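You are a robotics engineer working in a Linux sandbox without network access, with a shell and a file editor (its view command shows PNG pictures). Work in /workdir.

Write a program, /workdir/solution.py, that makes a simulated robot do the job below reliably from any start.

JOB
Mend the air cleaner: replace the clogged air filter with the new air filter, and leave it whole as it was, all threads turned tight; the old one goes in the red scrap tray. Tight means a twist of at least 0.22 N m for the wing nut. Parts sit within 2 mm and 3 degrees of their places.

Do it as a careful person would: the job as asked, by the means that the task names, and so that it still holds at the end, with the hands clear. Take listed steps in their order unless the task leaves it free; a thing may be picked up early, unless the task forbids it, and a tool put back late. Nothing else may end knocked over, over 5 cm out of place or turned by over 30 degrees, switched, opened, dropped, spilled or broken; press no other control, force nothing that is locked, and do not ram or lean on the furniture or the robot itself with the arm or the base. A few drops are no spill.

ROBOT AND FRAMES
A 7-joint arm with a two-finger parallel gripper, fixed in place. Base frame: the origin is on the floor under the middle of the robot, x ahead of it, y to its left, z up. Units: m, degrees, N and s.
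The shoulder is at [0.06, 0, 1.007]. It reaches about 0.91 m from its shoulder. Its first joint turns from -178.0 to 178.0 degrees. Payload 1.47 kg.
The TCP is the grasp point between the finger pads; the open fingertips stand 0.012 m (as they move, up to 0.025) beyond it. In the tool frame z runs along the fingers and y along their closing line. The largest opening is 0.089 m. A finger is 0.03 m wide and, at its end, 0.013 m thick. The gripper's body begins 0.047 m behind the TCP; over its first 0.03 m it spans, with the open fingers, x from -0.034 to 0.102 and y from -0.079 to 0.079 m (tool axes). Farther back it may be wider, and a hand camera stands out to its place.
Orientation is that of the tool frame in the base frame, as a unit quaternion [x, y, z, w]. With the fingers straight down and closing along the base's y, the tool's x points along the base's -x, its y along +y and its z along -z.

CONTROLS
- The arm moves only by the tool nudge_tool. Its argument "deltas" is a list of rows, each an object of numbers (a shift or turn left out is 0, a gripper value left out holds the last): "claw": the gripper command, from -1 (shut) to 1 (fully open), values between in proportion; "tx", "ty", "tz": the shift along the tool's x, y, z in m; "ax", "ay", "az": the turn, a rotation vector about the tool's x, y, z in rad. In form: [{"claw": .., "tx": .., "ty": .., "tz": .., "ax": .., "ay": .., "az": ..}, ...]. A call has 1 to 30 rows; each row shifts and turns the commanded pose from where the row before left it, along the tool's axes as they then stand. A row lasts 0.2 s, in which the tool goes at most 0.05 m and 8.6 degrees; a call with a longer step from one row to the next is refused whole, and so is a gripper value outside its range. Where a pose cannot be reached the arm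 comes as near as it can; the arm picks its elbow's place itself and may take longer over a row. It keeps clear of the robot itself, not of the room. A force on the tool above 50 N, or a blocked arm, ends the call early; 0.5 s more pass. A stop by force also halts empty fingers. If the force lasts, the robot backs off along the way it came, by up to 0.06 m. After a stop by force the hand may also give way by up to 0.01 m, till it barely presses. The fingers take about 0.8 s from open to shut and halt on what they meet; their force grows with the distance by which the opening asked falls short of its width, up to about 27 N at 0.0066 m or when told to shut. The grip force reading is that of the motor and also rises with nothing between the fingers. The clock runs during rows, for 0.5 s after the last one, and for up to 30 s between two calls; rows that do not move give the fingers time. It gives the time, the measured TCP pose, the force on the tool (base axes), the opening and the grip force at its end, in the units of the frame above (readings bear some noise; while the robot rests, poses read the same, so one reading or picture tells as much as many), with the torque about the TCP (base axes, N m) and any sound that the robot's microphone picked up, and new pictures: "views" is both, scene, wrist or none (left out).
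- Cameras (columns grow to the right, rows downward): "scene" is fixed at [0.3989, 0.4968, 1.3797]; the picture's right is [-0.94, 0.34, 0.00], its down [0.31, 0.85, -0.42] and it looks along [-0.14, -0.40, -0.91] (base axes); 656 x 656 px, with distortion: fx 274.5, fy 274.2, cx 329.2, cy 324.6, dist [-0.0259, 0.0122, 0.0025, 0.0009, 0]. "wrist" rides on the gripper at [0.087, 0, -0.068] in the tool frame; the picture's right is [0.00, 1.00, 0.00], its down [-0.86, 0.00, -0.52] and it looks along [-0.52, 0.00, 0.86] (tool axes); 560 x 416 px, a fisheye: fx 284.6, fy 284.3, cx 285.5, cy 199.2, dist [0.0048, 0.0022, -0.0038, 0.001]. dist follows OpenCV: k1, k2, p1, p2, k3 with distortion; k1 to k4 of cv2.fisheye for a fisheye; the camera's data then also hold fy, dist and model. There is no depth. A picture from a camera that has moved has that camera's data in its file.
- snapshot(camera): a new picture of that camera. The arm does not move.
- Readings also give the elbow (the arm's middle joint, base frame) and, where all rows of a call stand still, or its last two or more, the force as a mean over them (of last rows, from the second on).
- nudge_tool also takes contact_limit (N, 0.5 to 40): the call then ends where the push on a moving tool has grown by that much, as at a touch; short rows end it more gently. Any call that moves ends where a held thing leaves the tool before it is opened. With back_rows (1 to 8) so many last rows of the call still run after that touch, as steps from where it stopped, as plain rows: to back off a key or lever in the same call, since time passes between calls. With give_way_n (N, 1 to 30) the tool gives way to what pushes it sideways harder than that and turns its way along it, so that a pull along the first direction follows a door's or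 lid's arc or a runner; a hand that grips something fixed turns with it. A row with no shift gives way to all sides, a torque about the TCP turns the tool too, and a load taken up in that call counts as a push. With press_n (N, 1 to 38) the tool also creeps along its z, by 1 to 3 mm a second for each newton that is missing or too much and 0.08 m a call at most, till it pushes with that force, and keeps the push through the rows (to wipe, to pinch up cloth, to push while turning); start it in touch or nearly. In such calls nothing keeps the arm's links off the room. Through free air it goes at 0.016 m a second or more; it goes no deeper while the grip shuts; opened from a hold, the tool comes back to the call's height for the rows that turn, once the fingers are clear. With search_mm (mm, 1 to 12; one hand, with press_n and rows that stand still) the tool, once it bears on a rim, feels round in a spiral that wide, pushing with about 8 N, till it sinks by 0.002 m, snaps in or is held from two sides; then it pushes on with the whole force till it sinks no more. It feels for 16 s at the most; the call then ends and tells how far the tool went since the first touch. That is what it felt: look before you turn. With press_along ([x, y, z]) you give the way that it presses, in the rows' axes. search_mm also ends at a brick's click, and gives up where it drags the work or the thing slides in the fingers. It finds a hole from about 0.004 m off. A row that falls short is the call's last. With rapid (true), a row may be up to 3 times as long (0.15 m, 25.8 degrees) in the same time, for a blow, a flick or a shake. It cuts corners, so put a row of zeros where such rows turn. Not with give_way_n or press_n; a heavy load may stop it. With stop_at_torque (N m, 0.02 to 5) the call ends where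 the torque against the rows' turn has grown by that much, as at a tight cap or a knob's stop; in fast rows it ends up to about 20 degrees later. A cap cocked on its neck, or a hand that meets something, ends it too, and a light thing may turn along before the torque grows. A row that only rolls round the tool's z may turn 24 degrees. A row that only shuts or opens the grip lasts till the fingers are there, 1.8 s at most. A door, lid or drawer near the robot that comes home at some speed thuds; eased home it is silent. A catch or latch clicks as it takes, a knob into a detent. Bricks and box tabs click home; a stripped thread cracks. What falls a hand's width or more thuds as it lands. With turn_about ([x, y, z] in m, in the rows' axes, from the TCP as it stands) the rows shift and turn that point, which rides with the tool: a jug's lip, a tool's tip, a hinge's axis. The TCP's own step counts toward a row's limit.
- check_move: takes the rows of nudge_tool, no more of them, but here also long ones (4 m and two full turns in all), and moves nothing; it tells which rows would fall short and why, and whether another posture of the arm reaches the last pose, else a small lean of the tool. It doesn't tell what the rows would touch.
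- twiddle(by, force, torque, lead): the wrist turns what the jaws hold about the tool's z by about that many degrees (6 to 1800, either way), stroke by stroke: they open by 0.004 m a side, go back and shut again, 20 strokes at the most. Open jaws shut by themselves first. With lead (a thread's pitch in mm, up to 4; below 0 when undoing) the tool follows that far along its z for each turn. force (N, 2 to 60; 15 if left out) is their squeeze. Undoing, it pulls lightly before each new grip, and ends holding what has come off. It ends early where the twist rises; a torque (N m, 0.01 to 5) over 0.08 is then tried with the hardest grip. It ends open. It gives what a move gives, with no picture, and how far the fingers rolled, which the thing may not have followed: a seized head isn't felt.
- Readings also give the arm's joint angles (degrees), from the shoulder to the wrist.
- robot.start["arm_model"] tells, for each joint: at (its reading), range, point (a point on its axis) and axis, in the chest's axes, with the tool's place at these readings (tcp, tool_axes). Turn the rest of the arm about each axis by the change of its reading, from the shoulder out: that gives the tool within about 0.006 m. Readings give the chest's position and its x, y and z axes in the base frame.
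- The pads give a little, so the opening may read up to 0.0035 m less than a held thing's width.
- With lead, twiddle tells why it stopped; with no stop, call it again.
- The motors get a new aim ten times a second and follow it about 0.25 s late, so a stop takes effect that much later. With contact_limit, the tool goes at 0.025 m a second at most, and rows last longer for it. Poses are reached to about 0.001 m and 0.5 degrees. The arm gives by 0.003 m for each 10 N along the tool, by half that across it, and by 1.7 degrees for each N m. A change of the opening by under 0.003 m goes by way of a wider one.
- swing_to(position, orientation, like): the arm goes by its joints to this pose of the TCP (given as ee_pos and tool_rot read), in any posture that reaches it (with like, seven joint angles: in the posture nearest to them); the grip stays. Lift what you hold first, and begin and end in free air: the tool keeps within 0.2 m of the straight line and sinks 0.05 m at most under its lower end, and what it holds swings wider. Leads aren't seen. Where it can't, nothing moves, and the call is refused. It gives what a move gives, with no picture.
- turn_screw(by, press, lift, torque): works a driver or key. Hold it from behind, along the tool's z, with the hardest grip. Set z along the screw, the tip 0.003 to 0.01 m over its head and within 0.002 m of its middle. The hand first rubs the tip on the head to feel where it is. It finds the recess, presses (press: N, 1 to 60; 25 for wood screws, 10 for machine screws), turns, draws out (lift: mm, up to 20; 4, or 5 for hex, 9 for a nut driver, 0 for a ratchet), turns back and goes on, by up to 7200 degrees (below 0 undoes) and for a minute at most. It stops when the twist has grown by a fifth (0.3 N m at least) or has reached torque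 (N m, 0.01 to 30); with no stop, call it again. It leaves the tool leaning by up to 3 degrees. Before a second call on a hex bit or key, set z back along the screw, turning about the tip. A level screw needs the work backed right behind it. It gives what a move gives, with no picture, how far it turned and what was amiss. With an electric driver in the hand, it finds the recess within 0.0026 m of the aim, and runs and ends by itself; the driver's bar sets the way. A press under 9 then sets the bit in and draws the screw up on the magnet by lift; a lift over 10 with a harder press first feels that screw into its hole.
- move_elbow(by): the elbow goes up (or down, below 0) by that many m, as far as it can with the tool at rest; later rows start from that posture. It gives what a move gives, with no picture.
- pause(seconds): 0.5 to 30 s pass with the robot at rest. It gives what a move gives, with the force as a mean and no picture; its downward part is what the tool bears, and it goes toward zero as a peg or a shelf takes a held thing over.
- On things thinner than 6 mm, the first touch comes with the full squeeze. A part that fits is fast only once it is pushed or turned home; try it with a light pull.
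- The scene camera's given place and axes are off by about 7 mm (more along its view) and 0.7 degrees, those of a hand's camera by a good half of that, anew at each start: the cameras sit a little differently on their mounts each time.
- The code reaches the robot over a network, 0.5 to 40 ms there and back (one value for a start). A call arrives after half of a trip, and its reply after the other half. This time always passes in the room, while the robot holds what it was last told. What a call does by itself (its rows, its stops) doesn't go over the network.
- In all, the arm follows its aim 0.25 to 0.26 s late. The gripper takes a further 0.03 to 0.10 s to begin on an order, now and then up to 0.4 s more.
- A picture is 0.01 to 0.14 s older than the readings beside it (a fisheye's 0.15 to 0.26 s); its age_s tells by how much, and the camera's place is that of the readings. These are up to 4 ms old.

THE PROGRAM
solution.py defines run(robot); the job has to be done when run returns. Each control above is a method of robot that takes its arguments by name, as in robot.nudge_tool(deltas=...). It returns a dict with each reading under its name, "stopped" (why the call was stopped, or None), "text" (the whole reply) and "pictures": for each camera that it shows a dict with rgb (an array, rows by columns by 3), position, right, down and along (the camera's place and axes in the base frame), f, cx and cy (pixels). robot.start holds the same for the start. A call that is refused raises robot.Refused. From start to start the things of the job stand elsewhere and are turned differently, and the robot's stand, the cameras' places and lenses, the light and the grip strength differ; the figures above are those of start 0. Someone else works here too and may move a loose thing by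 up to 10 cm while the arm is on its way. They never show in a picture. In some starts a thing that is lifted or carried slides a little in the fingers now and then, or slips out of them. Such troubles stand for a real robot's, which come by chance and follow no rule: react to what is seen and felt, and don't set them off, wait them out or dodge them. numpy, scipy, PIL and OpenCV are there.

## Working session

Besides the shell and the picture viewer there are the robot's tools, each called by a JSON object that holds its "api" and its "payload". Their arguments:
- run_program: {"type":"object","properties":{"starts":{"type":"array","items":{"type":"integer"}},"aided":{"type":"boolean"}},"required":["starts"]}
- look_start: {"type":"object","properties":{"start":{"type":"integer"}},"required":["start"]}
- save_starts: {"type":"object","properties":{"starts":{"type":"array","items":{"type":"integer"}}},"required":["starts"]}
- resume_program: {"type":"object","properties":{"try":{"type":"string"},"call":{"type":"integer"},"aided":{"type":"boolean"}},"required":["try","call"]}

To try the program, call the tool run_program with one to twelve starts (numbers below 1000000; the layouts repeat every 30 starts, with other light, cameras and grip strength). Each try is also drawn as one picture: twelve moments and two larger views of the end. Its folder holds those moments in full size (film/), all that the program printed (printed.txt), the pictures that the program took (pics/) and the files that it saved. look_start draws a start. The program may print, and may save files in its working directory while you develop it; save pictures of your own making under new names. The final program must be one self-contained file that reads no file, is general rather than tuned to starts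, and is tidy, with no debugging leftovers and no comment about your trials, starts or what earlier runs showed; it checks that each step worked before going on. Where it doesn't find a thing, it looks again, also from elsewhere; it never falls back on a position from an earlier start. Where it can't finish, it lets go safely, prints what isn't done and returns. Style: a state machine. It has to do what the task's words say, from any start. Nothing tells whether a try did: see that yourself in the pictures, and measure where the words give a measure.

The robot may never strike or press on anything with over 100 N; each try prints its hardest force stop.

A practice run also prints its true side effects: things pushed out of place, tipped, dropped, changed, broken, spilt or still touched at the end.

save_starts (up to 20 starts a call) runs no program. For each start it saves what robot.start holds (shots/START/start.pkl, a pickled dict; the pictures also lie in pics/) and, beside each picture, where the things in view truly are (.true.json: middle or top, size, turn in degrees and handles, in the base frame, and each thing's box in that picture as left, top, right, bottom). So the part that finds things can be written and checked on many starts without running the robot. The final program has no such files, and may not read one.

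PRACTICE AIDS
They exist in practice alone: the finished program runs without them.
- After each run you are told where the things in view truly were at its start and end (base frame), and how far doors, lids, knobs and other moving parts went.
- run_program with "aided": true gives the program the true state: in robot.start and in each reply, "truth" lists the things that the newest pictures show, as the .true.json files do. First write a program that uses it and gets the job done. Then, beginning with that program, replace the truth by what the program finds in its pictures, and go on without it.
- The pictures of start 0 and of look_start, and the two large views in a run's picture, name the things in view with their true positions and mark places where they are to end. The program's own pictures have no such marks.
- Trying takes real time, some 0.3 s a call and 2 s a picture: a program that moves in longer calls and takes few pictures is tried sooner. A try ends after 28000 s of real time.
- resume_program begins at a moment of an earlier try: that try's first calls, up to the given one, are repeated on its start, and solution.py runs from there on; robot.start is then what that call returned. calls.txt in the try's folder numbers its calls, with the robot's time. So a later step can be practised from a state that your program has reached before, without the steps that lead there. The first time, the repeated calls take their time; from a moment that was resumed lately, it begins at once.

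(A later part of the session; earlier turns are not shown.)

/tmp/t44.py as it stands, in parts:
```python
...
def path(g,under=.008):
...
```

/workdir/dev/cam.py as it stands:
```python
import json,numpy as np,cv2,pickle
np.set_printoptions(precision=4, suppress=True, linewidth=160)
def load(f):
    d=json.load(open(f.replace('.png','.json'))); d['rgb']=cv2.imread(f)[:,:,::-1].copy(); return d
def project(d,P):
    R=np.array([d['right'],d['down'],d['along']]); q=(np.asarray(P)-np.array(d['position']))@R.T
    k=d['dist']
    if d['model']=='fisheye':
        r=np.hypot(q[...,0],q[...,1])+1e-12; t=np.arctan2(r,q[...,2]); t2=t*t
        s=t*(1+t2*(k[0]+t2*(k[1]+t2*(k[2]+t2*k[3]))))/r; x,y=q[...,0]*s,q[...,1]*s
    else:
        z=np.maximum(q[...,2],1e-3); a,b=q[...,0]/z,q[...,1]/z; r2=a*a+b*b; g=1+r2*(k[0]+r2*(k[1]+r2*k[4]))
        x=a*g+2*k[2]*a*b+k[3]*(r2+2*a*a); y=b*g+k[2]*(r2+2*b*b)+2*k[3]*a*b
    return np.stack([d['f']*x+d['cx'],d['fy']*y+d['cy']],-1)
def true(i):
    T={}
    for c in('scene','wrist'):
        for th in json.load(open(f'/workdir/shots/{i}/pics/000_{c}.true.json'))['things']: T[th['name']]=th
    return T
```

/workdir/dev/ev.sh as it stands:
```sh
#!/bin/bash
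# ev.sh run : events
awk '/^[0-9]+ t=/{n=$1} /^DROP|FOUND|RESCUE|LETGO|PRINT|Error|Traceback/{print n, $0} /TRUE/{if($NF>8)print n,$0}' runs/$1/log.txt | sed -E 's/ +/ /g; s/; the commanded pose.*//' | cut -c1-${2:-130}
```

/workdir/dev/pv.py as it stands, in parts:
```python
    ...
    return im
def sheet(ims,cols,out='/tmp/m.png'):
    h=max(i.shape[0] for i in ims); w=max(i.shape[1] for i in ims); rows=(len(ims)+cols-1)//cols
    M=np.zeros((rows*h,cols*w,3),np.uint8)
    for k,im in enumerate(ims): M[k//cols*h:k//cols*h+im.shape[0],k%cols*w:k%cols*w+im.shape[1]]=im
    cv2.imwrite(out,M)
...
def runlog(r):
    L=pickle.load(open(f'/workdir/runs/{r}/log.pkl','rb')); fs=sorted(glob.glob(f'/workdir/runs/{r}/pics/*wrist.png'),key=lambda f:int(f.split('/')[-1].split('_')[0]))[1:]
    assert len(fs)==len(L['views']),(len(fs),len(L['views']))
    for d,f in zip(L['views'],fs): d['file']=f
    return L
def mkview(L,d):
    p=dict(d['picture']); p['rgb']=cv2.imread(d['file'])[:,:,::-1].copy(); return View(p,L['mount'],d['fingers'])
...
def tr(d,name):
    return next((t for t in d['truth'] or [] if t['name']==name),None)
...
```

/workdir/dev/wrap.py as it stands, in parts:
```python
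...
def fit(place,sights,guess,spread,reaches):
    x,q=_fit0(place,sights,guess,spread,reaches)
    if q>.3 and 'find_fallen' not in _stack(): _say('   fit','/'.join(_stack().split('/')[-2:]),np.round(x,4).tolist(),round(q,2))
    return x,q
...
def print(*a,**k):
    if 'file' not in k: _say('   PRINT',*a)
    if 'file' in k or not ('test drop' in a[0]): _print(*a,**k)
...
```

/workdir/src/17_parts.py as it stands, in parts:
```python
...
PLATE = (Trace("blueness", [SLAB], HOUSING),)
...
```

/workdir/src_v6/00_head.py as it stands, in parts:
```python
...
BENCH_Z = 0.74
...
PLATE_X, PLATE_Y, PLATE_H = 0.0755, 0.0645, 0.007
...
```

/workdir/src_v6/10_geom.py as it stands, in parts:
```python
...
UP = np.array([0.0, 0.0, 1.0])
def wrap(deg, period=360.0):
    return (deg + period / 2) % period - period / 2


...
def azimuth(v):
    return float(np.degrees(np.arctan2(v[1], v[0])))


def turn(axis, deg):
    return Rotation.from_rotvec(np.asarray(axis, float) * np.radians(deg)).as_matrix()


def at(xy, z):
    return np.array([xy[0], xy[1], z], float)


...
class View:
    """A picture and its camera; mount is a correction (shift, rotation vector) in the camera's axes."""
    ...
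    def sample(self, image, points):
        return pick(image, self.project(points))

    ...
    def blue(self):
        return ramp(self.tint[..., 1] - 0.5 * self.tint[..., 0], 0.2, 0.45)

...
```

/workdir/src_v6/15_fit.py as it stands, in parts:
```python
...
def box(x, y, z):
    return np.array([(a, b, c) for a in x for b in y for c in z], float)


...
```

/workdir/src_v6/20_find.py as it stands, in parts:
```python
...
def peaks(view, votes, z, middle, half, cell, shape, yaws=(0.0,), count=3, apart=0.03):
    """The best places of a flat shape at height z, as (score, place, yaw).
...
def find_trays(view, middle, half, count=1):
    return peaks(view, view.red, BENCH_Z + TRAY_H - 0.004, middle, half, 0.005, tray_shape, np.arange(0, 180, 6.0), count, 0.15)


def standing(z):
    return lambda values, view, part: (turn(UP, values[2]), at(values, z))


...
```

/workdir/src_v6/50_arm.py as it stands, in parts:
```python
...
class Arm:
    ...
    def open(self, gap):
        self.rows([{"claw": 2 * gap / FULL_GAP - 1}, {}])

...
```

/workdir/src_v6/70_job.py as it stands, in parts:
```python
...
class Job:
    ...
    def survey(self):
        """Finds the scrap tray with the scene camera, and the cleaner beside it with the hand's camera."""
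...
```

{"api": "run_program", "payload": {"starts": [118,119,120,121,122,123,124,125,126,127,128,129], "aided": true}}

```text
start 118: the program ran to its end; ended at 2722 s after 1047 calls; force stops 0; side effects: none; picture: runs/046_start118/film.png
truly, at the start (base frame, m): new air filter middle [0.759, 0.224, 0.775], turned -166.0 degrees; air cleaner cover middle [0.633, 0.308, 0.814], turned 135.0 degrees; wing nut middle [0.633, 0.308, 0.851], turned 135.0 degrees; scrap top [0.484, 0.435, 0.744], turned 131.0 degrees; red scrap tray middle [0.484, 0.435, 0.756], turned 131.0 degrees
truly, at the end (base frame, m): air cleaner cover middle [0.633, 0.308, 0.814], turned 135.0 degrees; wing nut middle [0.633, 0.308, 0.851], turned -65.0 degrees; clogged air filter middle [0.481, 0.437, 0.779], turned 90.0 degrees; scrap top [0.483, 0.434, 0.744], turned 132.0 degrees; air cleaner leaflet middle [0.449, 0.158, 0.873], turned 136.0 degrees; red scrap tray middle [0.483, 0.434, 0.756], turned 132.0 degrees
unscrew: a part slipped out of the fingers
recover: the wing nut is not in the fingers
recover: the fingers struck something at the wing nut
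recover: the fingers struck something at the wing nut
recover: something is in the hand's way
recover: the fingers struck something at the wing nut
recover: something is in the hand's way
park: something is in the hand's way
The air cleaner is mended.

start 119: the program ran to its end; ended at 650 s after 393 calls; force stops 0; side effects: none; picture: runs/046_start119/film.png
truly, at the start (base frame, m): new air filter middle [0.566, 0.433, 0.775], turned 19.0 degrees; air cleaner cover middle [0.635, 0.28, 0.814], turned -90.0 degrees; wing nut middle [0.635, 0.28, 0.851], turned -90.0 degrees; scrap top [0.593, 0.064, 0.744], turned -93.0 degrees
truly, at the end (base frame, m): air cleaner cover middle [0.634, 0.28, 0.814], turned -89.0 degrees; wing nut middle [0.635, 0.28, 0.851], turned -68.0 degrees; clogged air filter middle [0.594, 0.06, 0.779], turned -90.0 degrees; scrap top [0.593, 0.064, 0.744], turned -93.0 degrees; air cleaner leaflet middle [0.863, 0.37, 0.873], turned -86.0 degrees; red scrap tray middle [0.593, 0.064, 0.756], turned -93.0 degrees; oil plunger middle [0.57, 0.644, 0.756], turned -90.0 degrees
The air cleaner is mended.

start 120: the program ran to its end; ended at 632 s after 364 calls; force stops 0; side effects: none; picture: runs/046_start120/film.png
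truly, at the start (base frame, m): new air filter middle [0.506, 0.442, 0.775], turned -76.0 degrees; air cleaner cover middle [0.585, 0.23, 0.814], turned -90.0 degrees; wing nut middle [0.585, 0.23, 0.851], turned -90.0 degrees; scrap top [0.591, 0.022, 0.744], turned -82.0 degrees; red scrap tray middle [0.591, 0.022, 0.756], turned -82.0 degrees
truly, at the end (base frame, m): air cleaner cover middle [0.585, 0.23, 0.814], turned -90.0 degrees; wing nut middle [0.585, 0.23, 0.851], turned -66.0 degrees; clogged air filter middle [0.593, 0.02, 0.779], turned -90.0 degrees; scrap top [0.591, 0.022, 0.744], turned -82.0 degrees; air cleaner leaflet middle [0.793, 0.235, 0.873], turned -90.0 degrees; red scrap tray middle [0.591, 0.022, 0.756], turned -82.0 degrees; short socket wrench middle [0.65, 0.62, 0.807], turned 0.0 degrees; oil plunger middle [0.52, 0.594, 0.756], turned -90.0 degrees; rotor screw middle [0.52, 0.632, 0.755], turned -90.0 degrees
The air cleaner is mended.

start 121: the program ran to its end; ended at 729 s after 417 calls; force stops 0; side effects: none; picture: runs/046_start121/film.png
truly, at the start (base frame, m): new air filter middle [0.625, 0.278, 0.775], turned 180.0 degrees; air cleaner cover middle [0.527, 0.414, 0.814], turned 135.0 degrees; wing nut middle [0.527, 0.414, 0.851], turned 135.0 degrees; scrap top [0.399, 0.542, 0.744], turned 122.0 degrees; air cleaner leaflet middle [0.404, 0.22, 0.873], turned 139.0 degrees; red scrap tray middle [0.399, 0.542, 0.756], turned 122.0 degrees
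truly, at the end (base frame, m): air cleaner cover middle [0.526, 0.414, 0.814], turned 136.0 degrees; wing nut middle [0.527, 0.414, 0.851], turned 102.0 degrees; clogged air filter middle [0.4, 0.545, 0.779], turned 104.0 degrees; air cleaner leaflet middle [0.404, 0.22, 0.873], turned 139.0 degrees; red scrap tray middle [0.399, 0.542, 0.756], turned 122.0 degrees
start_nut: a part slipped out of the fingers
The air cleaner is mended.

start 122: the program ran to its end; ended at 733 s after 432 calls; force stops 0; side effects: none; picture: runs/046_start122/film.png
truly, at the start (base frame, m): new air filter middle [0.069, 0.569, 0.775], turned -143.0 degrees; air cleaner cover middle [0.251, 0.506, 0.814], turned -45.0 degrees; wing nut middle [0.251, 0.506, 0.851], turned -45.0 degrees; scrap top [0.391, 0.327, 0.744], turned -46.0 degrees; air cleaner leaflet middle [0.406, 0.64, 0.873], turned -43.0 degrees; red scrap tray middle [0.391, 0.327, 0.756], turned -46.0 degrees
truly, at the end (base frame, m): air cleaner cover middle [0.251, 0.506, 0.814], turned -47.0 degrees; wing nut middle [0.251, 0.506, 0.851], turned -24.0 degrees; clogged air filter middle [0.392, 0.33, 0.779], turned -60.0 degrees; scrap top [0.391, 0.327, 0.744], turned -46.0 degrees; air cleaner leaflet middle [0.406, 0.64, 0.873], turned -43.0 degrees; red scrap tray middle [0.391, 0.327, 0.756], turned -46.0 degrees; short socket wrench middle [0.021, 0.827, 0.807], turned 45.0 degrees; oil plunger middle [-0.052, 0.717, 0.756], turned -45.0 degrees; rotor screw middle [-0.079, 0.744, 0.755], turned -45.0 degrees
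unscrew: a part slipped out of the fingers
fit_filter: a part slipped out of the fingers
The air cleaner is mended.

start 123: the program ran to its end; ended at 678 s after 395 calls; force stops 0; side effects: none; picture: runs/046_start123/film.png
truly, at the start (base frame, m): new air filter middle [0.373, 0.597, 0.775], turned 151.0 degrees; air cleaner cover middle [0.23, 0.615, 0.814], turned 180.0 degrees; wing nut middle [0.23, 0.615, 0.851], turned 180.0 degrees; scrap top [0.03, 0.621, 0.744], turned 168.0 degrees; air cleaner leaflet middle [0.23, 0.374, 0.873], turned 180.0 degrees
truly, at the end (base frame, m): air cleaner cover middle [0.231, 0.615, 0.814], turned 176.0 degrees; wing nut middle [0.23, 0.615, 0.851], turned -17.0 degrees; clogged air filter middle [0.031, 0.62, 0.779], turned 180.0 degrees; scrap top [0.03, 0.621, 0.744], turned 168.0 degrees; air cleaner leaflet middle [0.23, 0.374, 0.873], turned 180.0 degrees; red scrap tray middle [0.03, 0.621, 0.756], turned 168.0 degrees; short socket wrench middle [0.62, 0.55, 0.807], turned -90.0 degrees; oil plunger middle [0.594, 0.68, 0.756], turned 180.0 degrees
The air cleaner is mended.

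start 124: the program ran to its end; ended at 736 s after 409 calls; force stops 0; side effects: none; picture: runs/046_start124/film.png
truly, at the start (base frame, m): new air filter middle [0.193, 0.538, 0.775], turned -105.0 degrees; air cleaner cover middle [0.322, 0.435, 0.814], turned -45.0 degrees; wing nut middle [0.322, 0.435, 0.851], turned -45.0 degrees; scrap top [0.437, 0.285, 0.744], turned -43.0 degrees; oil plunger middle [0.019, 0.646, 0.756], turned -45.0 degrees
truly, at the end (base frame, m): air cleaner cover middle [0.321, 0.435, 0.814], turned -45.0 degrees; wing nut middle [0.322, 0.435, 0.851], turned 146.0 degrees; clogged air filter middle [0.439, 0.285, 0.779], turned -45.0 degrees; scrap top [0.437, 0.285, 0.744], turned -43.0 degrees; air cleaner leaflet middle [0.423, 0.61, 0.873], turned -47.0 degrees; red scrap tray middle [0.437, 0.285, 0.756], turned -43.0 degrees; short socket wrench middle [0.092, 0.757, 0.807], turned 45.0 degrees; oil plunger middle [0.019, 0.646, 0.756], turned -45.0 degrees; rotor screw middle [-0.008, 0.673, 0.755], turned -45.0 degrees
start_nut: the wing nut is not in the fingers
The air cleaner is mended.

start 125: the program ran to its end; ended at 681 s after 398 calls; force stops 0; side effects: none; picture: runs/046_start125/film.png
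truly, at the start (base frame, m): new air filter middle [0.645, 0.305, 0.775], turned 160.0 degrees; air cleaner cover middle [0.527, 0.414, 0.814], turned 135.0 degrees; wing nut middle [0.527, 0.414, 0.851], turned 135.0 degrees; scrap top [0.422, 0.554, 0.744], turned 148.0 degrees; air cleaner leaflet middle [0.357, 0.244, 0.873], turned 135.0 degrees
truly, at the end (base frame, m): air cleaner cover middle [0.526, 0.414, 0.814], turned 135.0 degrees; wing nut middle [0.527, 0.414, 0.851], turned -52.0 degrees; clogged air filter middle [0.418, 0.562, 0.779], turned 134.0 degrees; scrap top [0.422, 0.554, 0.744], turned 148.0 degrees; red scrap tray middle [0.422, 0.554, 0.756], turned 148.0 degrees; air cleaner leaflet middle [0.357, 0.244, 0.873], turned 135.0 degrees; short socket wrench middle [0.757, 0.092, 0.807], turned -135.0 degrees; oil plunger middle [0.83, 0.202, 0.756], turned 135.0 degrees
remove_cover: the cover is not in the fingers
scrap_old: the clogged filter is not in the fingers
The air cleaner is mended.

start 126: the program ran to its end; ended at 656 s after 383 calls; force stops 0; side effects: none; picture: runs/046_start126/film.png
truly, at the start (base frame, m): new air filter middle [0.769, 0.02, 0.775], turned 178.0 degrees; air cleaner cover middle [0.704, 0.166, 0.814], turned 135.0 degrees; wing nut middle [0.704, 0.166, 0.851], turned 135.0 degrees; scrap top [0.583, 0.284, 0.744], turned 122.0 degrees; air cleaner leaflet middle [0.562, -0.017, 0.873], turned 135.0 degrees
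truly, at the end (base frame, m): air cleaner cover middle [0.703, 0.166, 0.814], turned 135.0 degrees; wing nut middle [0.704, 0.166, 0.851], turned -81.0 degrees; clogged air filter middle [0.586, 0.287, 0.779], turned -165.0 degrees; scrap top [0.583, 0.284, 0.744], turned 122.0 degrees; air cleaner leaflet middle [0.562, -0.017, 0.873], turned 135.0 degrees; red scrap tray middle [0.583, 0.284, 0.756], turned 122.0 degrees; short socket wrench middle [0.933, -0.156, 0.807], turned -135.0 degrees; oil plunger middle [1.007, -0.045, 0.756], turned 135.0 degrees
The air cleaner is mended.

start 127: the program ran to its end; ended at 671 s after 389 calls; force stops 0; side effects: none; picture: runs/046_start127/film.png
truly, at the start (base frame, m): new air filter middle [0.687, -0.44, 0.775], turned 115.0 degrees; air cleaner cover middle [0.615, -0.28, 0.814], turned 90.0 degrees; wing nut middle [0.615, -0.28, 0.851], turned 90.0 degrees; scrap top [0.607, -0.099, 0.744], turned 100.0 degrees; air cleaner leaflet middle [0.395, -0.394, 0.873], turned 88.0 degrees; red scrap tray middle [0.607, -0.099, 0.756], turned 100.0 degrees
truly, at the end (base frame, m): air cleaner cover middle [0.614, -0.281, 0.814], turned 89.0 degrees; wing nut middle [0.615, -0.28, 0.851], turned -121.0 degrees; clogged air filter middle [0.608, -0.097, 0.779], turned 91.0 degrees; scrap top [0.607, -0.099, 0.744], turned 100.0 degrees; red scrap tray middle [0.607, -0.099, 0.756], turned 100.0 degrees; air cleaner leaflet middle [0.395, -0.394, 0.873], turned 88.0 degrees
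The air cleaner is mended.

start 128: the program ran to its end; ended at 177 s after 88 calls; force stops 0; side effects: none; picture: runs/046_start128/film.png
truly, at the start (base frame, m): new air filter middle [0.115, -0.68, 0.775], turned 25.0 degrees; air cleaner cover middle [0.272, -0.598, 0.814], turned 45.0 degrees; wing nut middle [0.272, -0.598, 0.851], turned 45.0 degrees; scrap top [0.401, -0.449, 0.744], turned 61.0 degrees; air cleaner leaflet middle [0.111, -0.429, 0.873], turned 46.0 degrees
truly, at the end (base frame, m): new air filter middle [0.115, -0.68, 0.775], turned 25.0 degrees; air cleaner cover middle [0.272, -0.598, 0.814], turned 45.0 degrees; scrap top [0.401, -0.449, 0.744], turned 61.0 degrees
survey: it found no way there; nothing moved
survey: it found no way there; nothing moved
survey: it found no way there; nothing moved
survey: it found no way there; nothing moved
survey: it found no way there; nothing moved
survey: it found no way there; nothing moved
survey: it found no way there; nothing moved
survey: it found no way there; nothing moved
Not done: stopped at the step 'survey'. On the cleaner: clogged filter, cover, wing nut.

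start 129: the program ran to its end; ended at 664 s after 374 calls; force stops 0; side effects: none; picture: runs/046_start129/film.png
truly, at the start (base frame, m): new air filter middle [0.71, -0.389, 0.775], turned -12.0 degrees; air cleaner cover middle [0.615, -0.23, 0.814], turned 90.0 degrees; wing nut middle [0.615, -0.23, 0.851], turned 90.0 degrees; scrap top [0.622, -0.03, 0.744], turned 108.0 degrees; air cleaner leaflet middle [0.388, -0.243, 0.873], turned 88.0 degrees; red scrap tray middle [0.622, -0.03, 0.756], turned 108.0 degrees
truly, at the end (base frame, m): air cleaner cover middle [0.615, -0.231, 0.814], turned 89.0 degrees; wing nut middle [0.615, -0.23, 0.851], turned -115.0 degrees; clogged air filter middle [0.622, -0.023, 0.779], turned 105.0 degrees; scrap top [0.622, -0.03, 0.744], turned 108.0 degrees; air cleaner leaflet middle [0.388, -0.243, 0.873], turned 88.0 degrees; red scrap tray middle [0.622, -0.03, 0.756], turned 108.0 degrees; short socket wrench middle [0.55, -0.62, 0.807], turned 180.0 degrees; oil plunger middle [0.68, -0.594, 0.756], turned 90.0 degrees; rotor screw middle [0.68, -0.632, 0.755], turned 90.0 degrees
The air cleaner is mended.
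```

```bash
cd /workdir; head -40 runs/046_start128/log.txt | cut -c1-200; head -30 runs/046_start128/calls.txt; ls runs/046_start128/pics | head; echo; dev/ev.sh 046_start118 120
```

```text
2 t=3.3 survey/go 3  p=[57.6 -468.1 1119.8] az=-180.0 L=0.0 gap=88.7 ff=0.0 F=[0.1 -0.1 0.2] Tz=0.01 q3=-2 q7=90  
3 t=6.0 survey/swing swing_to  p=[397.3 -450.9 1100.2] az=-53.1 L=22.3 gap=88.7 ff=0.0 F=[0.2 -0.2 -1.5] Tz=0.01 q3=12 q7=-0  
4 t=6.8 survey/look 1 {'views': 'wrist'} p=[397.1 -451.0 1100.1] az=-53.1 L=22.2 gap=88.7 ff=0.0 F=[0.1 -0.0 0.4] Tz=-0.04 q3=12 q7=-0  
   TRUE new air filter [115 -680 775] yaw 25.0 tilt 0
   TRUE air cleaner cover [272 -598 814] yaw 45.0 tilt 0
   TRUE wing nut [272 -598 851] yaw 45.0 tilt 0
   TRUE red scrap tray [401 -449 756] yaw 61.0 tilt 0
5 t=11.8 survey/swing swing_to  p=[555.1 0.1 1099.9] az=-0.2 L=22.1 gap=88.7 ff=0.1 F=[-1.0 -0.4 -0.1] Tz=-0.04 q3=-0 q7=0  
6 t=12.6 survey/look 1 {'views': 'wrist'} p=[555.1 -0.0 1100.0] az=-0.0 L=22.1 gap=88.7 ff=0.1 F=[-0.1 -0.2 -0.1] Tz=-0.02 q3=-0 q7=0  
7 t=15.3 survey/swing swing_to  p=[440.2 316.7 1099.8] az=39.7 L=22.2 gap=88.7 ff=0.0 F=[0.2 1.1 -0.7] Tz=-0.01 q3=0 q7=-0  
8 t=16.8 survey/look 1 {'views': 'wrist'} p=[439.9 318.1 1099.9] az=39.7 L=22.2 gap=88.7 ff=0.1 F=[0.0 -0.1 0.0] Tz=-0.02 q3=1 q7=0  
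9 t=19.5 survey/swing swing_to  p=[147.0 487.7 1099.7] az=80.2 L=22.1 gap=88.7 ff=0.1 F=[0.1 0.4 0.3] Tz=-0.01 q3=3 q7=-1  
10 t=21.0 survey/look 1 {'views': 'wrist'} p=[145.5 487.3 1099.6] az=80.2 L=22.1 gap=88.7 ff=0.0 F=[-0.0 0.0 0.1] Tz=-0.02 q3=3 q7=-1  
   PRINT survey: it found no way there; nothing moved
11 t=25.1 survey/go 3  p=[146.5 488.3 1120.1] az=80.2 L=22.1 gap=88.7 ff=0.0 F=[-0.3 -0.4 0.2] Tz=0.0 q3=3 q7=-1  
12 t=28.5 survey/swing swing_to  p=[396.8 -451.8 1100.8] az=-53.2 L=21.9 gap=88.7 ff=0.2 F=[0.3 0.2 -0.1] Tz=-0.01 q3=-10 q7=-0  
13 t=29.2 survey/look 1 {'views': 'wrist'} p=[397.1 -450.6 1099.7] az=-53.1 L=21.9 gap=88.7 ff=0.0 F=[-0.1 -0.3 -0.1] Tz=0.02 q3=-10 q7=-0  
14 t=34.4 survey/swing swing_to  p=[555.6 -1.3 1100.2] az=-0.4 L=21.8 gap=88.7 ff=0.0 F=[-0.2 -0.8 -0.1] Tz=0.01 q3=2 q7=-0  
15 t=35.9 survey/look 1 {'views': 'wrist'} p=[555.5 0.2 1100.4] az=-0.4 L=21.8 gap=88.7 ff=0.1 F=[0.2 0.0 -0.0] Tz=-0.02 q3=2 q7=0  
16 t=38.0 survey/swing swing_to  p=[439.2 318.6 1100.1] az=40.2 L=22.1 gap=88.7 ff=0.1 F=[0.5 -0.9 -0.5] Tz=0.0 q3=1 q7=-1  
17 t=38.7 survey/look 1 {'views': 'wrist'} p=[439.1 318.2 1100.1] az=40.1 L=22.3 gap=88.7 ff=0.2 F=[0.0 0.3 0.3] Tz=-0.02 q3=1 q7=-0  
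18 t=40.8 survey/swing swing_to  p=[145.6 487.9 1100.1] az=80.1 L=21.9 gap=88.7 ff=0.0 F=[0.2 0.4 0.2] Tz=0.0 q3=4 q7=-1  
19 t=41.5 survey/look 1 {'views': 'wrist'} p=[146.0 487.4 1099.8] az=80.0 L=22.0 gap=88.7 ff=0.1 F=[-0.4 0.1 -0.2] Tz=-0.01 q3=4 q7=-1  
   PRINT survey: it found no way there; nothing moved
20 t=44.7 survey/go 3  p=[145.9 487.4 1119.7] az=80.0 L=22.0 gap=88.7 ff=0.0 F=[-0.2 -0.1 -0.0] Tz=0.0 q3=5 q7=-1  
21 t=48.0 survey/swing swing_to  p=[395.6 -451.4 1100.5] az=-53.1 L=21.9 gap=88.7 ff=0.1 F=[-0.2 0.0 0.9] Tz=0.0 q3=-10 q7=-0  
22 t=48.7 survey/look 1 {'views': 'wrist'} p=[397.0 -451.3 1100.2] az=-53.1 L=22.0 gap=88.7 ff=0.1 F=[0.1 -0.3 -0.1] Tz=-0.01 q3=-10 q7=0  
23 t=53.9 survey/swing swing_to  p=[555.8 -1.4 1099.7] az=0.0 L=22.1 gap=88.7 ff=0.1 F=[-0.3 0.0 -0.5] Tz=-0.01 q3=1 q7=-0  
24 t=55.4 survey/look 1 {'views': 'wrist'} p=[555.3 -0.0 1099.9] az=0.0 L=22.1 gap=88.7 ff=0.1 F=[0.1 0.2 -0.1] Tz=-0.01 q3=1 q7=-0  
25 t=57.3 survey/swing swing_to  p=[438.5 319.1 1099.9] az=40.1 L=22.3 gap=88.7 ff=0.0 F=[0.3 0.8 -0.7] Tz=-0.02 q3=0 q7=0  
26 t=58.0 survey/look 1 {'views': 'wrist'} p=[439.3 318.4 1100.1] az=40.0 L=22.2 gap=88.7 ff=0.1 F=[0.3 -0.0 0.1] Tz=0.01 q3=0 q7=0  
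27 t=60.6 survey/swing swing_to  p=[148.3 487.1 1099.6] az=79.8 L=22.0 gap=88.7 ff=0.1 F=[0.5 1.2 0.1] Tz=0.02 q3=5 q7=-1  
28 t=62.1 survey/look 1 {'views': 'wrist'} p=[145.6 487.3 1099.5] az=80.0 L=22.0 gap=88.7 ff=0.0 F=[-0.2 0.1 -0.1] Tz=-0.03 q3=5 q7=-1  
   PRINT survey: it found no way there; nothing moved
29 t=65.7 survey/go 3  p=[146.1 486.9 1120.0] az=79.8 L=22.1 gap=88.7 ff=0.0 F=[-0.2 0.1 -0.1] Tz=-0.01 q3=5 q7=-1  
30 t=69.7 survey/swing swing_to  p=[397.3 -450.6 1100.3] az=-53.1 L=21.9 gap=88.7 ff=0.0 F=[0.0 -0.7 0.2] Tz=0.01 q3=-15 q7=0  
31 t=71.2 survey/look 1 {'views': 'wrist'} p=[397.3 -450.6 1100.3] az=-53.1 L=21.9 gap=88.7 ff=0.1 F=[-0.1 -0.3 -0.0] Tz=-0.01 q3=-15 q7=0  
32 t=75.5 survey/swing swing_to  p=[554.4 2.0 1099.6] az=-0.1 L=21.9 gap=88.7 ff=0.1 F=[0.5 0.8 -0.5] Tz=0.02 q3=1 q7=1  
33 t=76.2 survey/look 1 {'views': 'wrist'} p=[554.5 0.3 1099.7] az=-0.1 L=22.3 gap=88.7 ff=0.1 F=[0.2 -0.1 0.2] Tz=-0.01 q3=0 q7=0  
34 t=78.9 survey/swing swing_to  p=[440.9 317.3 1099.9] az=39.9 L=21.8 gap=88.7 ff=0.1 F=[1.0 -0.7 0.4] Tz=-0.01 q3=0 q7=-0  
1 0.1 s snapshot
2 3.3 s nudge_tool
3 6.0 s swing_to
4 6.8 s nudge_tool
5 11.8 s swing_to
6 12.6 s nudge_tool
7 15.3 s swing_to
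8 16.8 s nudge_tool
9 19.5 s swing_to
10 21.0 s nudge_tool
11 21.6 s snapshot
12 25.1 s nudge_tool
13 28.5 s swing_to
14 29.2 s nudge_tool
15 34.4 s swing_to
16 35.9 s nudge_tool
17 38.0 s swing_to
18 38.7 s nudge_tool
19 40.8 s swing_to
20 41.5 s nudge_tool
21 42.0 s snapshot
22 44.7 s nudge_tool
23 48.0 s swing_to
24 48.7 s nudge_tool
25 53.9 s swing_to
26 55.4 s nudge_tool
27 57.3 s swing_to
28 58.0 s nudge_tool
29 60.6 s swing_to
30 62.1 s nudge_tool
000_scene.json
000_scene.png
000_wrist.json
000_wrist.png
001_scene.json
001_scene.png
005_wrist.json
005_wrist.png
008_wrist.json
008_wrist.png

116 PRINT unscrew: a part slipped out of the fingers
122 TRUE wing nut [684 223 747] yaw 129.0 tilt 90
126 FOUND wing nut [684 222 747] tilt 90 toward 32 merit 0.67 from axis 100
179 FOUND wing nut [684 222 747] tilt 90 toward 36 merit 0.78 from axis 100
186 RESCUE wing nut grip 1 against 10 lean 10 gap 16.8
194 LETGO lean 10 of 10
199 TRUE wing nut [555 373 747] yaw 142.0 tilt 90
203 FOUND wing nut [554 372 747] tilt 90 toward 52 merit 0.8 from axis 102
208 RESCUE wing nut grip 1 against 10 lean 10 gap 17.7
218 LETGO lean 20 of 10
225 TRUE wing nut [618 433 747] yaw 3.0 tilt 90
229 FOUND wing nut [619 432 747] tilt 90 toward -87 merit 0.82 from axis 126
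237 RESCUE wing nut grip 1 against 10 lean 10 gap 17.5
247 LETGO lean 5 of 10
254 TRUE wing nut [666 178 747] yaw 148.0 tilt 90
258 FOUND wing nut [667 176 747] tilt 90 toward 59 merit 0.79 from axis 136
264 RESCUE wing nut grip 1 against 10 lean 10 gap 13.9
274 LETGO lean 10 of 10
279 TRUE wing nut [516 333 747] yaw 144.0 tilt 90
283 FOUND wing nut [515 332 747] tilt 90 toward 55 merit 0.82 from axis 120
290 RESCUE wing nut grip 1 against 0 lean 0 gap 16.8
300 LETGO lean 10 of 0
305 TRUE wing nut [494 568 747] yaw -67.0 tilt 90
309 FOUND wing nut [494 569 747] tilt 90 toward -160 merit 0.7 from axis 296
317 RESCUE wing nut grip 1 against 10 lean 10 gap 17.7
326 LETGO lean 5 of 10
331 TRUE wing nut [583 399 747] yaw 147.0 tilt 90
335 FOUND wing nut [583 398 747] tilt 90 toward 58 merit 0.83 from axis 104
340 RESCUE wing nut grip 1 against 10 lean 10 gap 16.8
351 LETGO lean -10 of 10
358 TRUE wing nut [645 424 747] yaw -98.0 tilt 90
362 FOUND wing nut [646 424 748] tilt 90 toward 174 merit 0.76 from axis 117
369 RESCUE wing nut grip 1 against 10 lean 10 gap 0.0
370 PRINT recover: the wing nut is not in the fingers
377 TRUE wing nut [600 508 746] yaw 121.0 tilt 123
381 FOUND wing nut [600 507 747] tilt 120 toward 32 merit 0.59 from axis 202
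387 FOUND wing nut [600 507 747] tilt 117 toward 34 merit 0.65 from axis 202
394 RESCUE wing nut grip 1 against 10 lean 10 gap 16.9
403 LETGO lean -5 of 10
410 TRUE wing nut [707 246 747] yaw -160.0 tilt 90
414 FOUND wing nut [708 245 747] tilt 90 toward 109 merit 0.78 from axis 97
419 RESCUE wing nut grip 1 against 10 lean 10 gap 14.0
429 LETGO lean 10 of 10
436 TRUE wing nut [526 561 747] yaw -111.0 tilt 90
440 FOUND wing nut [526 561 748] tilt 90 toward 160 merit 0.72 from axis 275
448 RESCUE wing nut grip 1 against 10 lean 10 gap 17.6
457 LETGO lean 10 of 10
462 TRUE wing nut [555 372 747] yaw 136.0 tilt 90
466 FOUND wing nut [554 371 747] tilt 90 toward 47 merit 0.83 from axis 101
473 RESCUE wing nut grip 1 against 0 lean 0 gap 16.5
481 LETGO lean 0 of 0
488 TRUE wing nut [671 188 747] yaw 160.0 tilt 90
492 FOUND wing nut [671 186 747] tilt 90 toward 69 merit 0.8 from axis 128
500 RESCUE wing nut grip 1 against 10 lean 10 gap 17.9
510 LETGO lean 10 of 10
515 TRUE wing nut [521 334 747] yaw 120.0 tilt 90
519 FOUND wing nut [521 333 747] tilt 90 toward 33 merit 0.82 from axis 115
525 RESCUE wing nut grip 1 against 10 lean 10 gap 17.1
535 LETGO lean 10 of 10
542 TRUE wing nut [602 476 747] yaw 8.0 tilt 90
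546 FOUND wing nut [602 475 747] tilt 90 toward -81 merit 0.81 from axis 170
554 RESCUE wing nut grip 1 against 10 lean 10 gap 17.2
563 LETGO lean 5 of 10
568 TRUE wing nut [614 426 747] yaw -11.0 tilt 90
572 FOUND wing nut [614 425 747] tilt 90 toward -101 merit 0.81 from axis 120
579 PRINT recover: the fingers struck something at the wing nut
590 FOUND wing nut [614 426 747] tilt 90 toward -101 merit 0.78 from axis 120
597 PRINT recover: the fingers struck something at the wing nut
608 FOUND wing nut [614 426 747] tilt 90 toward -102 merit 0.78 from axis 120
613 RESCUE wing nut grip 1 against 10 lean 10 gap 16.5
623 LETGO lean 10 of 10
630 TRUE wing nut [552 529 747] yaw -110.0 tilt 90
634 FOUND wing nut [553 529 748] tilt 90 toward 161 merit 0.73 from axis 235
641 RESCUE wing nut grip 1 against 10 lean 10 gap 16.7
649 LETGO lean 10 of 10
656 TRUE wing nut [652 413 747] yaw -111.0 tilt 90
660 FOUND wing nut [653 413 748] tilt 90 toward 160 merit 0.7 from axis 108
668 RESCUE wing nut grip 1 against 10 lean 10 gap 17.6
678 LETGO lean 10 of 10
685 TRUE wing nut [520 546 747] yaw -61.0 tilt 90
689 FOUND wing nut [519 546 747] tilt 90 toward -155 merit 0.68 from axis 264
696 RESCUE wing nut grip 1 against 10 lean 10 gap 30.5
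703 PRINT recover: something is in the hand's way
703 RESCUE wing nut grip 1 against 10 lean 10 gap 30.2
712 LETGO lean 15 of 10
720 TRUE wing nut [686 381 747] yaw -59.0 tilt 90
724 FOUND wing nut [686 380 750] tilt 64 toward -153 merit 0.73 from axis 90
731 PRINT recover: the fingers struck something at the wing nut
742 FOUND wing nut [686 380 747] tilt 90 toward -151 merit 0.72 from axis 90
750 RESCUE wing nut grip 1 against 10 lean 10 gap 37.4
761 LETGO lean 25 of 10
768 TRUE wing nut [776 67 747] yaw -131.0 tilt 90
772 FOUND wing nut [777 65 747] tilt 90 toward 140 merit 0.72 from axis 282
779 RESCUE wing nut grip 1 against 90 lean 0 gap 16.0
787 PRINT recover: something is in the hand's way
787 RESCUE wing nut grip 1 against 90 lean 55 gap 16.0
799 PRINT park: something is in the hand's way
814 FOUND wing nut [654 201 749] tilt 0 toward -34 merit 0.72 from axis 108
822 RESCUE wing nut grip 1 against 5 lean 6 gap 38.0
832 LETGO lean 0 of 5
1047 PRINT The air cleaner is mended.
```

View /workdir/runs/046_start128/film.png

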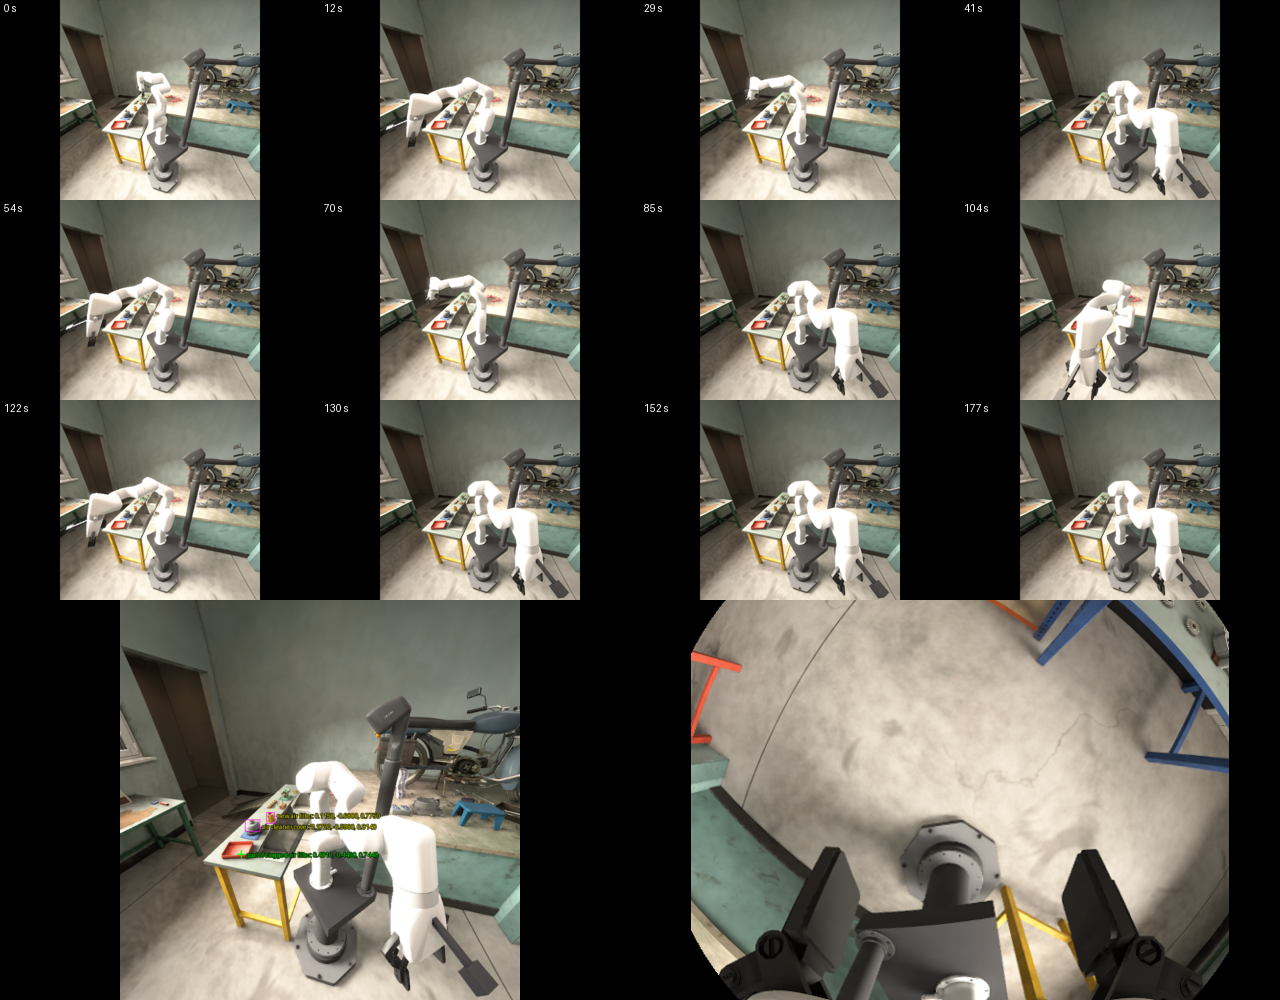

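```bash
cd /workdir; cat dev/pv.py; cat > /tmp/t71.py <<'EOF'
exec(open('/workdir/dev/pv.py').read())
L=runlog('046_start128')
for d in L['views'][:13:4]:
    v=mkview(L,d)
    score,tray,yaw=find_trays(v,np.array([.4,-.45,.74]),0.4)[0]; print(score,tray,yaw)
    for s,place,yaw in peaks(v, v.blue, BENCH_Z + PLATE_H, tray, 0.4, 0.003, plate_shape, np.arange(0, 180, 4.0)):
        toward=azimuth(tray-place)
        print(' ',round(s,2),place,yaw,[ (np.round(a,3),round(b,2)) for a,b in (fit(standing(BENCH_Z), [(v, PLATE)], [place[0], place[1], toward + wrap(yaw + side - toward, 180)], [0.01, 0.01, 15], (8, 4, 2)) for side in (0,90))])
v=mkview(L,L['views'][0])
im=np.hstack([v.rgb,np.repeat(v.blue[...,None]*255,3,2)]).astype(np.uint8)
cv2.imwrite('/tmp/m.png',im[...,::-1])
EOF
python3 /tmp/t71.py
```

```text
import sys,glob,time; sys.path.insert(0,'/workdir/dev')
from cam import load,true
exec(''.join(open(f).read() for f in sorted(glob.glob('/workdir/src/[0-4]*.py'))))
np.set_printoptions(precision=4, suppress=True, linewidth=170)
STARTS=[31,32,33,36,37,42,43,47,49,52,55,58]
def pics(s): return sorted(glob.glob(f'/workdir/runs/010_start{s}/pics/*wrist.png'))[1:]
def draw(view,items,box=None,sc=3,pad=15):
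    pts=[(view.project(p),c) for p,c in items if len(p)]
    if box is None:
        a=np.vstack([p for p,c in pts]); box=np.r_[np.maximum(a.min(0)-pad,0),a.max(0)+pad].astype(int)
    x0,y0,x1,y1=box
    im=cv2.resize(view.rgb[y0:y1,x0:x1,::-1].astype(np.uint8),None,fx=sc,fy=sc,interpolation=cv2.INTER_CUBIC)
    for p,c in pts:
        for u in p: cv2.circle(im,tuple(np.round(((u-[x0,y0]+.5)*sc-.5)*16).astype(int).tolist()),14,c,-1,cv2.LINE_AA,4)
    return im
def sheet(ims,cols,out='/tmp/m.png'):
    h=max(i.shape[0] for i in ims); w=max(i.shape[1] for i in ims); rows=(len(ims)+cols-1)//cols
    M=np.zeros((rows*h,cols*w,3),np.uint8)
    for k,im in enumerate(ims): M[k//cols*h:k//cols*h+im.shape[0],k%cols*w:k%cols*w+im.shape[1]]=im
    cv2.imwrite(out,M)
import pickle
S11=[32,33,36,42,55,34,35,38,39,50,59]
def views11(s): return [View(p,None,f) for p,f,_ in pickle.load(open(f'/workdir/runs/011_start{s}/log.pkl','rb'))]
def runlog(r):
    L=pickle.load(open(f'/workdir/runs/{r}/log.pkl','rb')); fs=sorted(glob.glob(f'/workdir/runs/{r}/pics/*wrist.png'),key=lambda f:int(f.split('/')[-1].split('_')[0]))[1:]
    assert len(fs)==len(L['views']),(len(fs),len(L['views']))
    for d,f in zip(L['views'],fs): d['file']=f
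    return L
def mkview(L,d):
    p=dict(d['picture']); p['rgb']=cv2.imread(d['file'])[:,:,::-1].copy(); return View(p,L['mount'],d['fingers'])
def mkbench(L):
    b=Bench(at(L['cleaner'],0),L['cleaner'][2]); b.like,b.unlike=L['bench']; return b
def tr(d,name):
    return next((t for t in d['truth'] or [] if t['name']==name),None)
def overlay(v,part,rot,shift,**k): return draw(v,[(t.seen(v,rot,shift)[0],(0,0,255)) for t in part],**k)
def cases(name,runs=None):
    for r in runs or [f'016_start{s}' for s in (40,41,42,44,45,46,48,51)]:
        L=runlog(r); ds=[d for d in L['views'] if 'drop' in d]
        for k in range(0,len(ds),3):
            if ds[k]['drop'][0]!=name: continue
            t=next((tr(d,name) for d in ds[k:k+3][::-1] if tr(d,name)),None)
            if t and t['centre'][2]>0.7:
                b=mkbench(L); b.things={ {x.name:x for x in (WING_NUT,LID,NEW_FILTER,OLD_FILTER,SCRAP_TRAY)}.get(n,n):s for n,s in ds[k]['drop'][2].items()}
                yield r[-2:],[mkview(L,d) for d in ds[k:k+3]],b,ds[k]['drop'][1],t
0.6320456266403198 [ 0.405 -0.45   0.74 ] 60.0
  0.34 [ 0.789 -0.12   0.74 ] 52.0 [(array([   0.787,   -0.118, -125.915]), 0.35), (array([   0.796,   -0.125, -215.927]), 0.27)]
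  0.34 [ 0.702 -0.051  0.74 ] 48.0 [(array([   0.705,   -0.054, -132.569]), 0.16), (array([  0.697,  -0.045, -42.658]), 0.27)]
  0.32 [ 0.681 -0.075  0.74 ] 52.0 [(array([   0.684,   -0.077, -131.26 ]), 0.27), (array([  0.667,  -0.079, -39.928]), 0.33)]
0.8888267874717712 [ 0.405 -0.45   0.74 ] 60.0
  0.34 [ 0.789 -0.12   0.74 ] 52.0 [(array([   0.787,   -0.119, -125.824]), 0.35), (array([   0.796,   -0.125, -215.798]), 0.27)]
  0.33 [ 0.702 -0.051  0.74 ] 48.0 [(array([   0.705,   -0.054, -132.77 ]), 0.16), (array([  0.697,  -0.045, -42.361]), 0.28)]
  0.32 [ 0.681 -0.075  0.74 ] 52.0 [(array([   0.684,   -0.078, -131.033]), 0.27), (array([  0.667,  -0.08 , -39.804]), 0.33)]
0.9132034182548523 [ 0.405 -0.45   0.74 ] 60.0
  0.34 [ 0.789 -0.12   0.74 ] 52.0 [(array([   0.787,   -0.119, -125.884]), 0.35), (array([   0.796,   -0.125, -215.882]), 0.27)]
  0.34 [ 0.702 -0.051  0.74 ] 48.0 [(array([   0.705,   -0.053, -132.732]), 0.16), (array([  0.697,  -0.045, -42.623]), 0.26)]
  0.32 [ 0.681 -0.075  0.74 ] 52.0 [(array([   0.684,   -0.078, -131.167]), 0.27), (array([  0.667,  -0.079, -39.637]), 0.33)]
0.918740451335907 [ 0.405 -0.45   0.74 ] 60.0
  0.34 [ 0.789 -0.12   0.74 ] 52.0 [(array([   0.787,   -0.119, -125.845]), 0.35), (array([   0.796,   -0.125, -215.82 ]), 0.27)]
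  0.33 [ 0.702 -0.054  0.74 ] 48.0 [(array([   0.702,   -0.058, -130.938]), 0.2), (array([  0.695,  -0.047, -42.292]), 0.28)]
  0.32 [ 0.771 -0.144  0.74 ] 52.0 [(array([   0.768,   -0.145, -125.957]), 0.41), (array([   0.771,   -0.16 , -215.96 ]), 0.32)]
```

View /tmp/m.png

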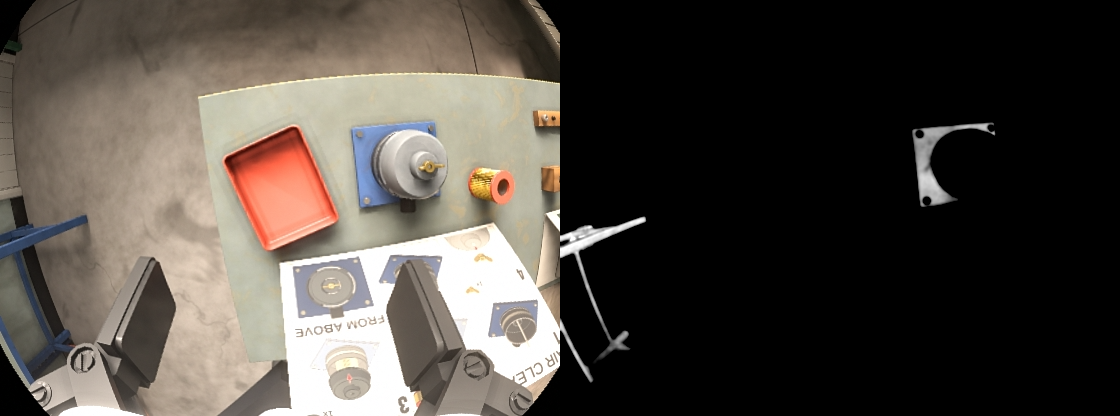

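```bash
cd /workdir; cat > /tmp/t72.py <<'EOF'
exec(open('/workdir/dev/pv.py').read())
import os,re
seen={}
for r in sorted(os.listdir('runs')):
    m=re.match(r'(\d+)_start(\d+)',r)
    if not m or int(m[1])<14 or not os.path.exists(f'runs/{r}/log.pkl'): continue
    try: L=runlog(r)
    except Exception as e: continue
    if not L['views'] or 'survey' not in L['views'][0]['where']: continue
    d=next((d for d in L['views'] if 'survey' in d['where'] and tr(d,'red scrap tray') and tr(d,'air cleaner cover')),None)
    if d is None: continue
    seen[int(m[2])]=(r,d,L['mount'])
out=[]
for s,(r,d,mount) in sorted(seen.items()):
    v=mkview({'mount':np.zeros(6)},d); t=tr(d,'red scrap tray'); c=tr(d,'air cleaner cover')
    out.append((s,d['picture'],d['file'],d['fingers'],t,c,tr(d,'new air filter')))
pickle.dump(out,open('/tmp/survey.pkl','wb')); print(len(out),[o[0] for o in out])
EOF
python3 /tmp/t72.py
cat > /tmp/t73.py <<'EOF'
exec(open('/workdir/dev/pv.py').read())
rows=[]
for s,p,f,fing,t,c,n in pickle.load(open('/tmp/survey.pkl','rb')):
    v=View(dict(p,rgb=cv2.imread(f)[:,:,::-1].copy()),None,fing)
    R=turn(UP,c['yaw']); ax=at(c['centre'],BENCH_Z)
    pl=box([0.064,0.068],np.linspace(-.04,.04,9),[PLATE_H])@R.T+ax
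    tp=box(np.linspace(-.04,.04,5),np.linspace(-.05,.05,5),[0.004])@turn(UP,t['yaw']).T+at(t['centre'],BENCH_Z)
    bp=box(np.linspace(-.1,.2,15),[-.12,-.11],[0])@R.T+ax
    f=lambda P:np.r_[np.median(v.sample(v.tint,P),0),np.median(v.sample(v.rgb,P),0)[1]]
    rows.append(np.r_[s,f(pl),f(tp),f(bp),np.median(v.sample(v.blue,pl)),np.median(v.sample(v.red,tp))])
rows=np.array(rows); np.set_printoptions(precision=2)
print('start, plate r b G, tray r b G, bench r b G, blue, red')
print(rows[np.argsort(rows[:,2]-.5*rows[:,1])[:8]]); print(rows[np.argsort(rows[:,4]-.5*abs(rows[:,5]))[:8]])
print(np.percentile(rows,[0,5,50,95,100],axis=0))
EOF
python3 /tmp/t73.py
```

```text
70 [60, 61, 62, 63, 64, 65, 66, 67, 68, 69, 70, 71, 72, 73, 74, 75, 76, 77, 78, 79, 80, 81, 82, 83, 84, 85, 86, 87, 88, 89, 90, 91, 92, 93, 94, 95, 96, 97, 98, 99, 100, 101, 102, 103, 104, 105, 106, 107, 108, 109, 110, 111, 112, 113, 114, 115, 116, 117, 118, 119, 120, 121, 122, 123, 124, 125, 126, 127, 128, 129]
start, plate r b G, tray r b G, bench r b G, blue, red
[[ 89.    -0.11   0.18 120.29   0.74  -0.22 116.56  -0.02  -0.07 155.37   0.32   1.  ]
 [ 99.    -0.1    0.2   75.29   0.9   -0.36  66.91   0.04  -0.19  96.69   0.2    1.  ]
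 [ 91.    -0.1    0.21  78.33   0.92  -0.36  73.88   0.06  -0.19 101.75   0.25   1.  ]
 [108.    -0.14   0.21  94.55   0.81  -0.27  90.    -0.03  -0.11 139.95   0.34   1.  ]
 [123.    -0.12   0.25  87.06   0.95  -0.36  70.93   0.07  -0.18 113.68   0.43   1.  ]
 [ 87.    -0.17   0.24  73.71   0.86  -0.34  60.55  -0.    -0.17  98.35   0.5    1.  ]
 [ 70.    -0.17   0.25  85.69   0.92  -0.37  67.19   0.03  -0.19 107.27   0.56   1.  ]
 [107.    -0.16   0.26 108.77   0.87  -0.32  89.15   0.03  -0.16 154.12   0.56   1.  ]]
[[128.    -0.18   0.28 158.33   0.48  -0.22 153.91   0.01  -0.12 199.21   0.69   0.37]
 [ 98.    -0.32   0.38 131.49   0.67  -0.17 117.05  -0.13  -0.01 170.18   1.     1.  ]
 [109.    -0.24   0.3  118.8    0.72  -0.25 103.01  -0.06  -0.07 147.45   0.87   1.  ]
 [ 84.    -0.37   0.42  81.51   0.69  -0.17  71.82  -0.19  -0.01 110.22   1.     1.  ]
 [114.    -0.24   0.31 111.6    0.76  -0.28  99.88  -0.03  -0.12 142.32   0.91   1.  ]
 [124.    -0.23   0.32 116.73   0.74  -0.25 108.2   -0.06  -0.08 138.95   0.96   1.  ]
 [ 89.    -0.11   0.18 120.29   0.74  -0.22 116.56  -0.02  -0.07 155.37   0.32   1.  ]
 [102.    -0.21   0.32 128.97   0.75  -0.22 115.29  -0.02  -0.07 164.87   0.87   1.  ]]
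[[ 60.    -0.37   0.18  64.33   0.48  -0.4   51.66  -0.19  -0.19  80.49   0.2    0.37]
 [ 63.45  -0.28   0.22  74.05   0.73  -0.36  61.88  -0.08  -0.19  93.27   0.38   1.  ]
 [ 94.5   -0.2    0.31  96.35   0.85  -0.28  82.03  -0.02  -0.11 127.89   0.85   1.  ]
 [125.55  -0.13   0.38 124.86   0.93  -0.21 114.22   0.04  -0.04 159.69   1.     1.  ]
 [129.    -0.1    0.42 158.33   0.95  -0.17 153.91   0.07  -0.01 199.21   1.     1.  ]]
```

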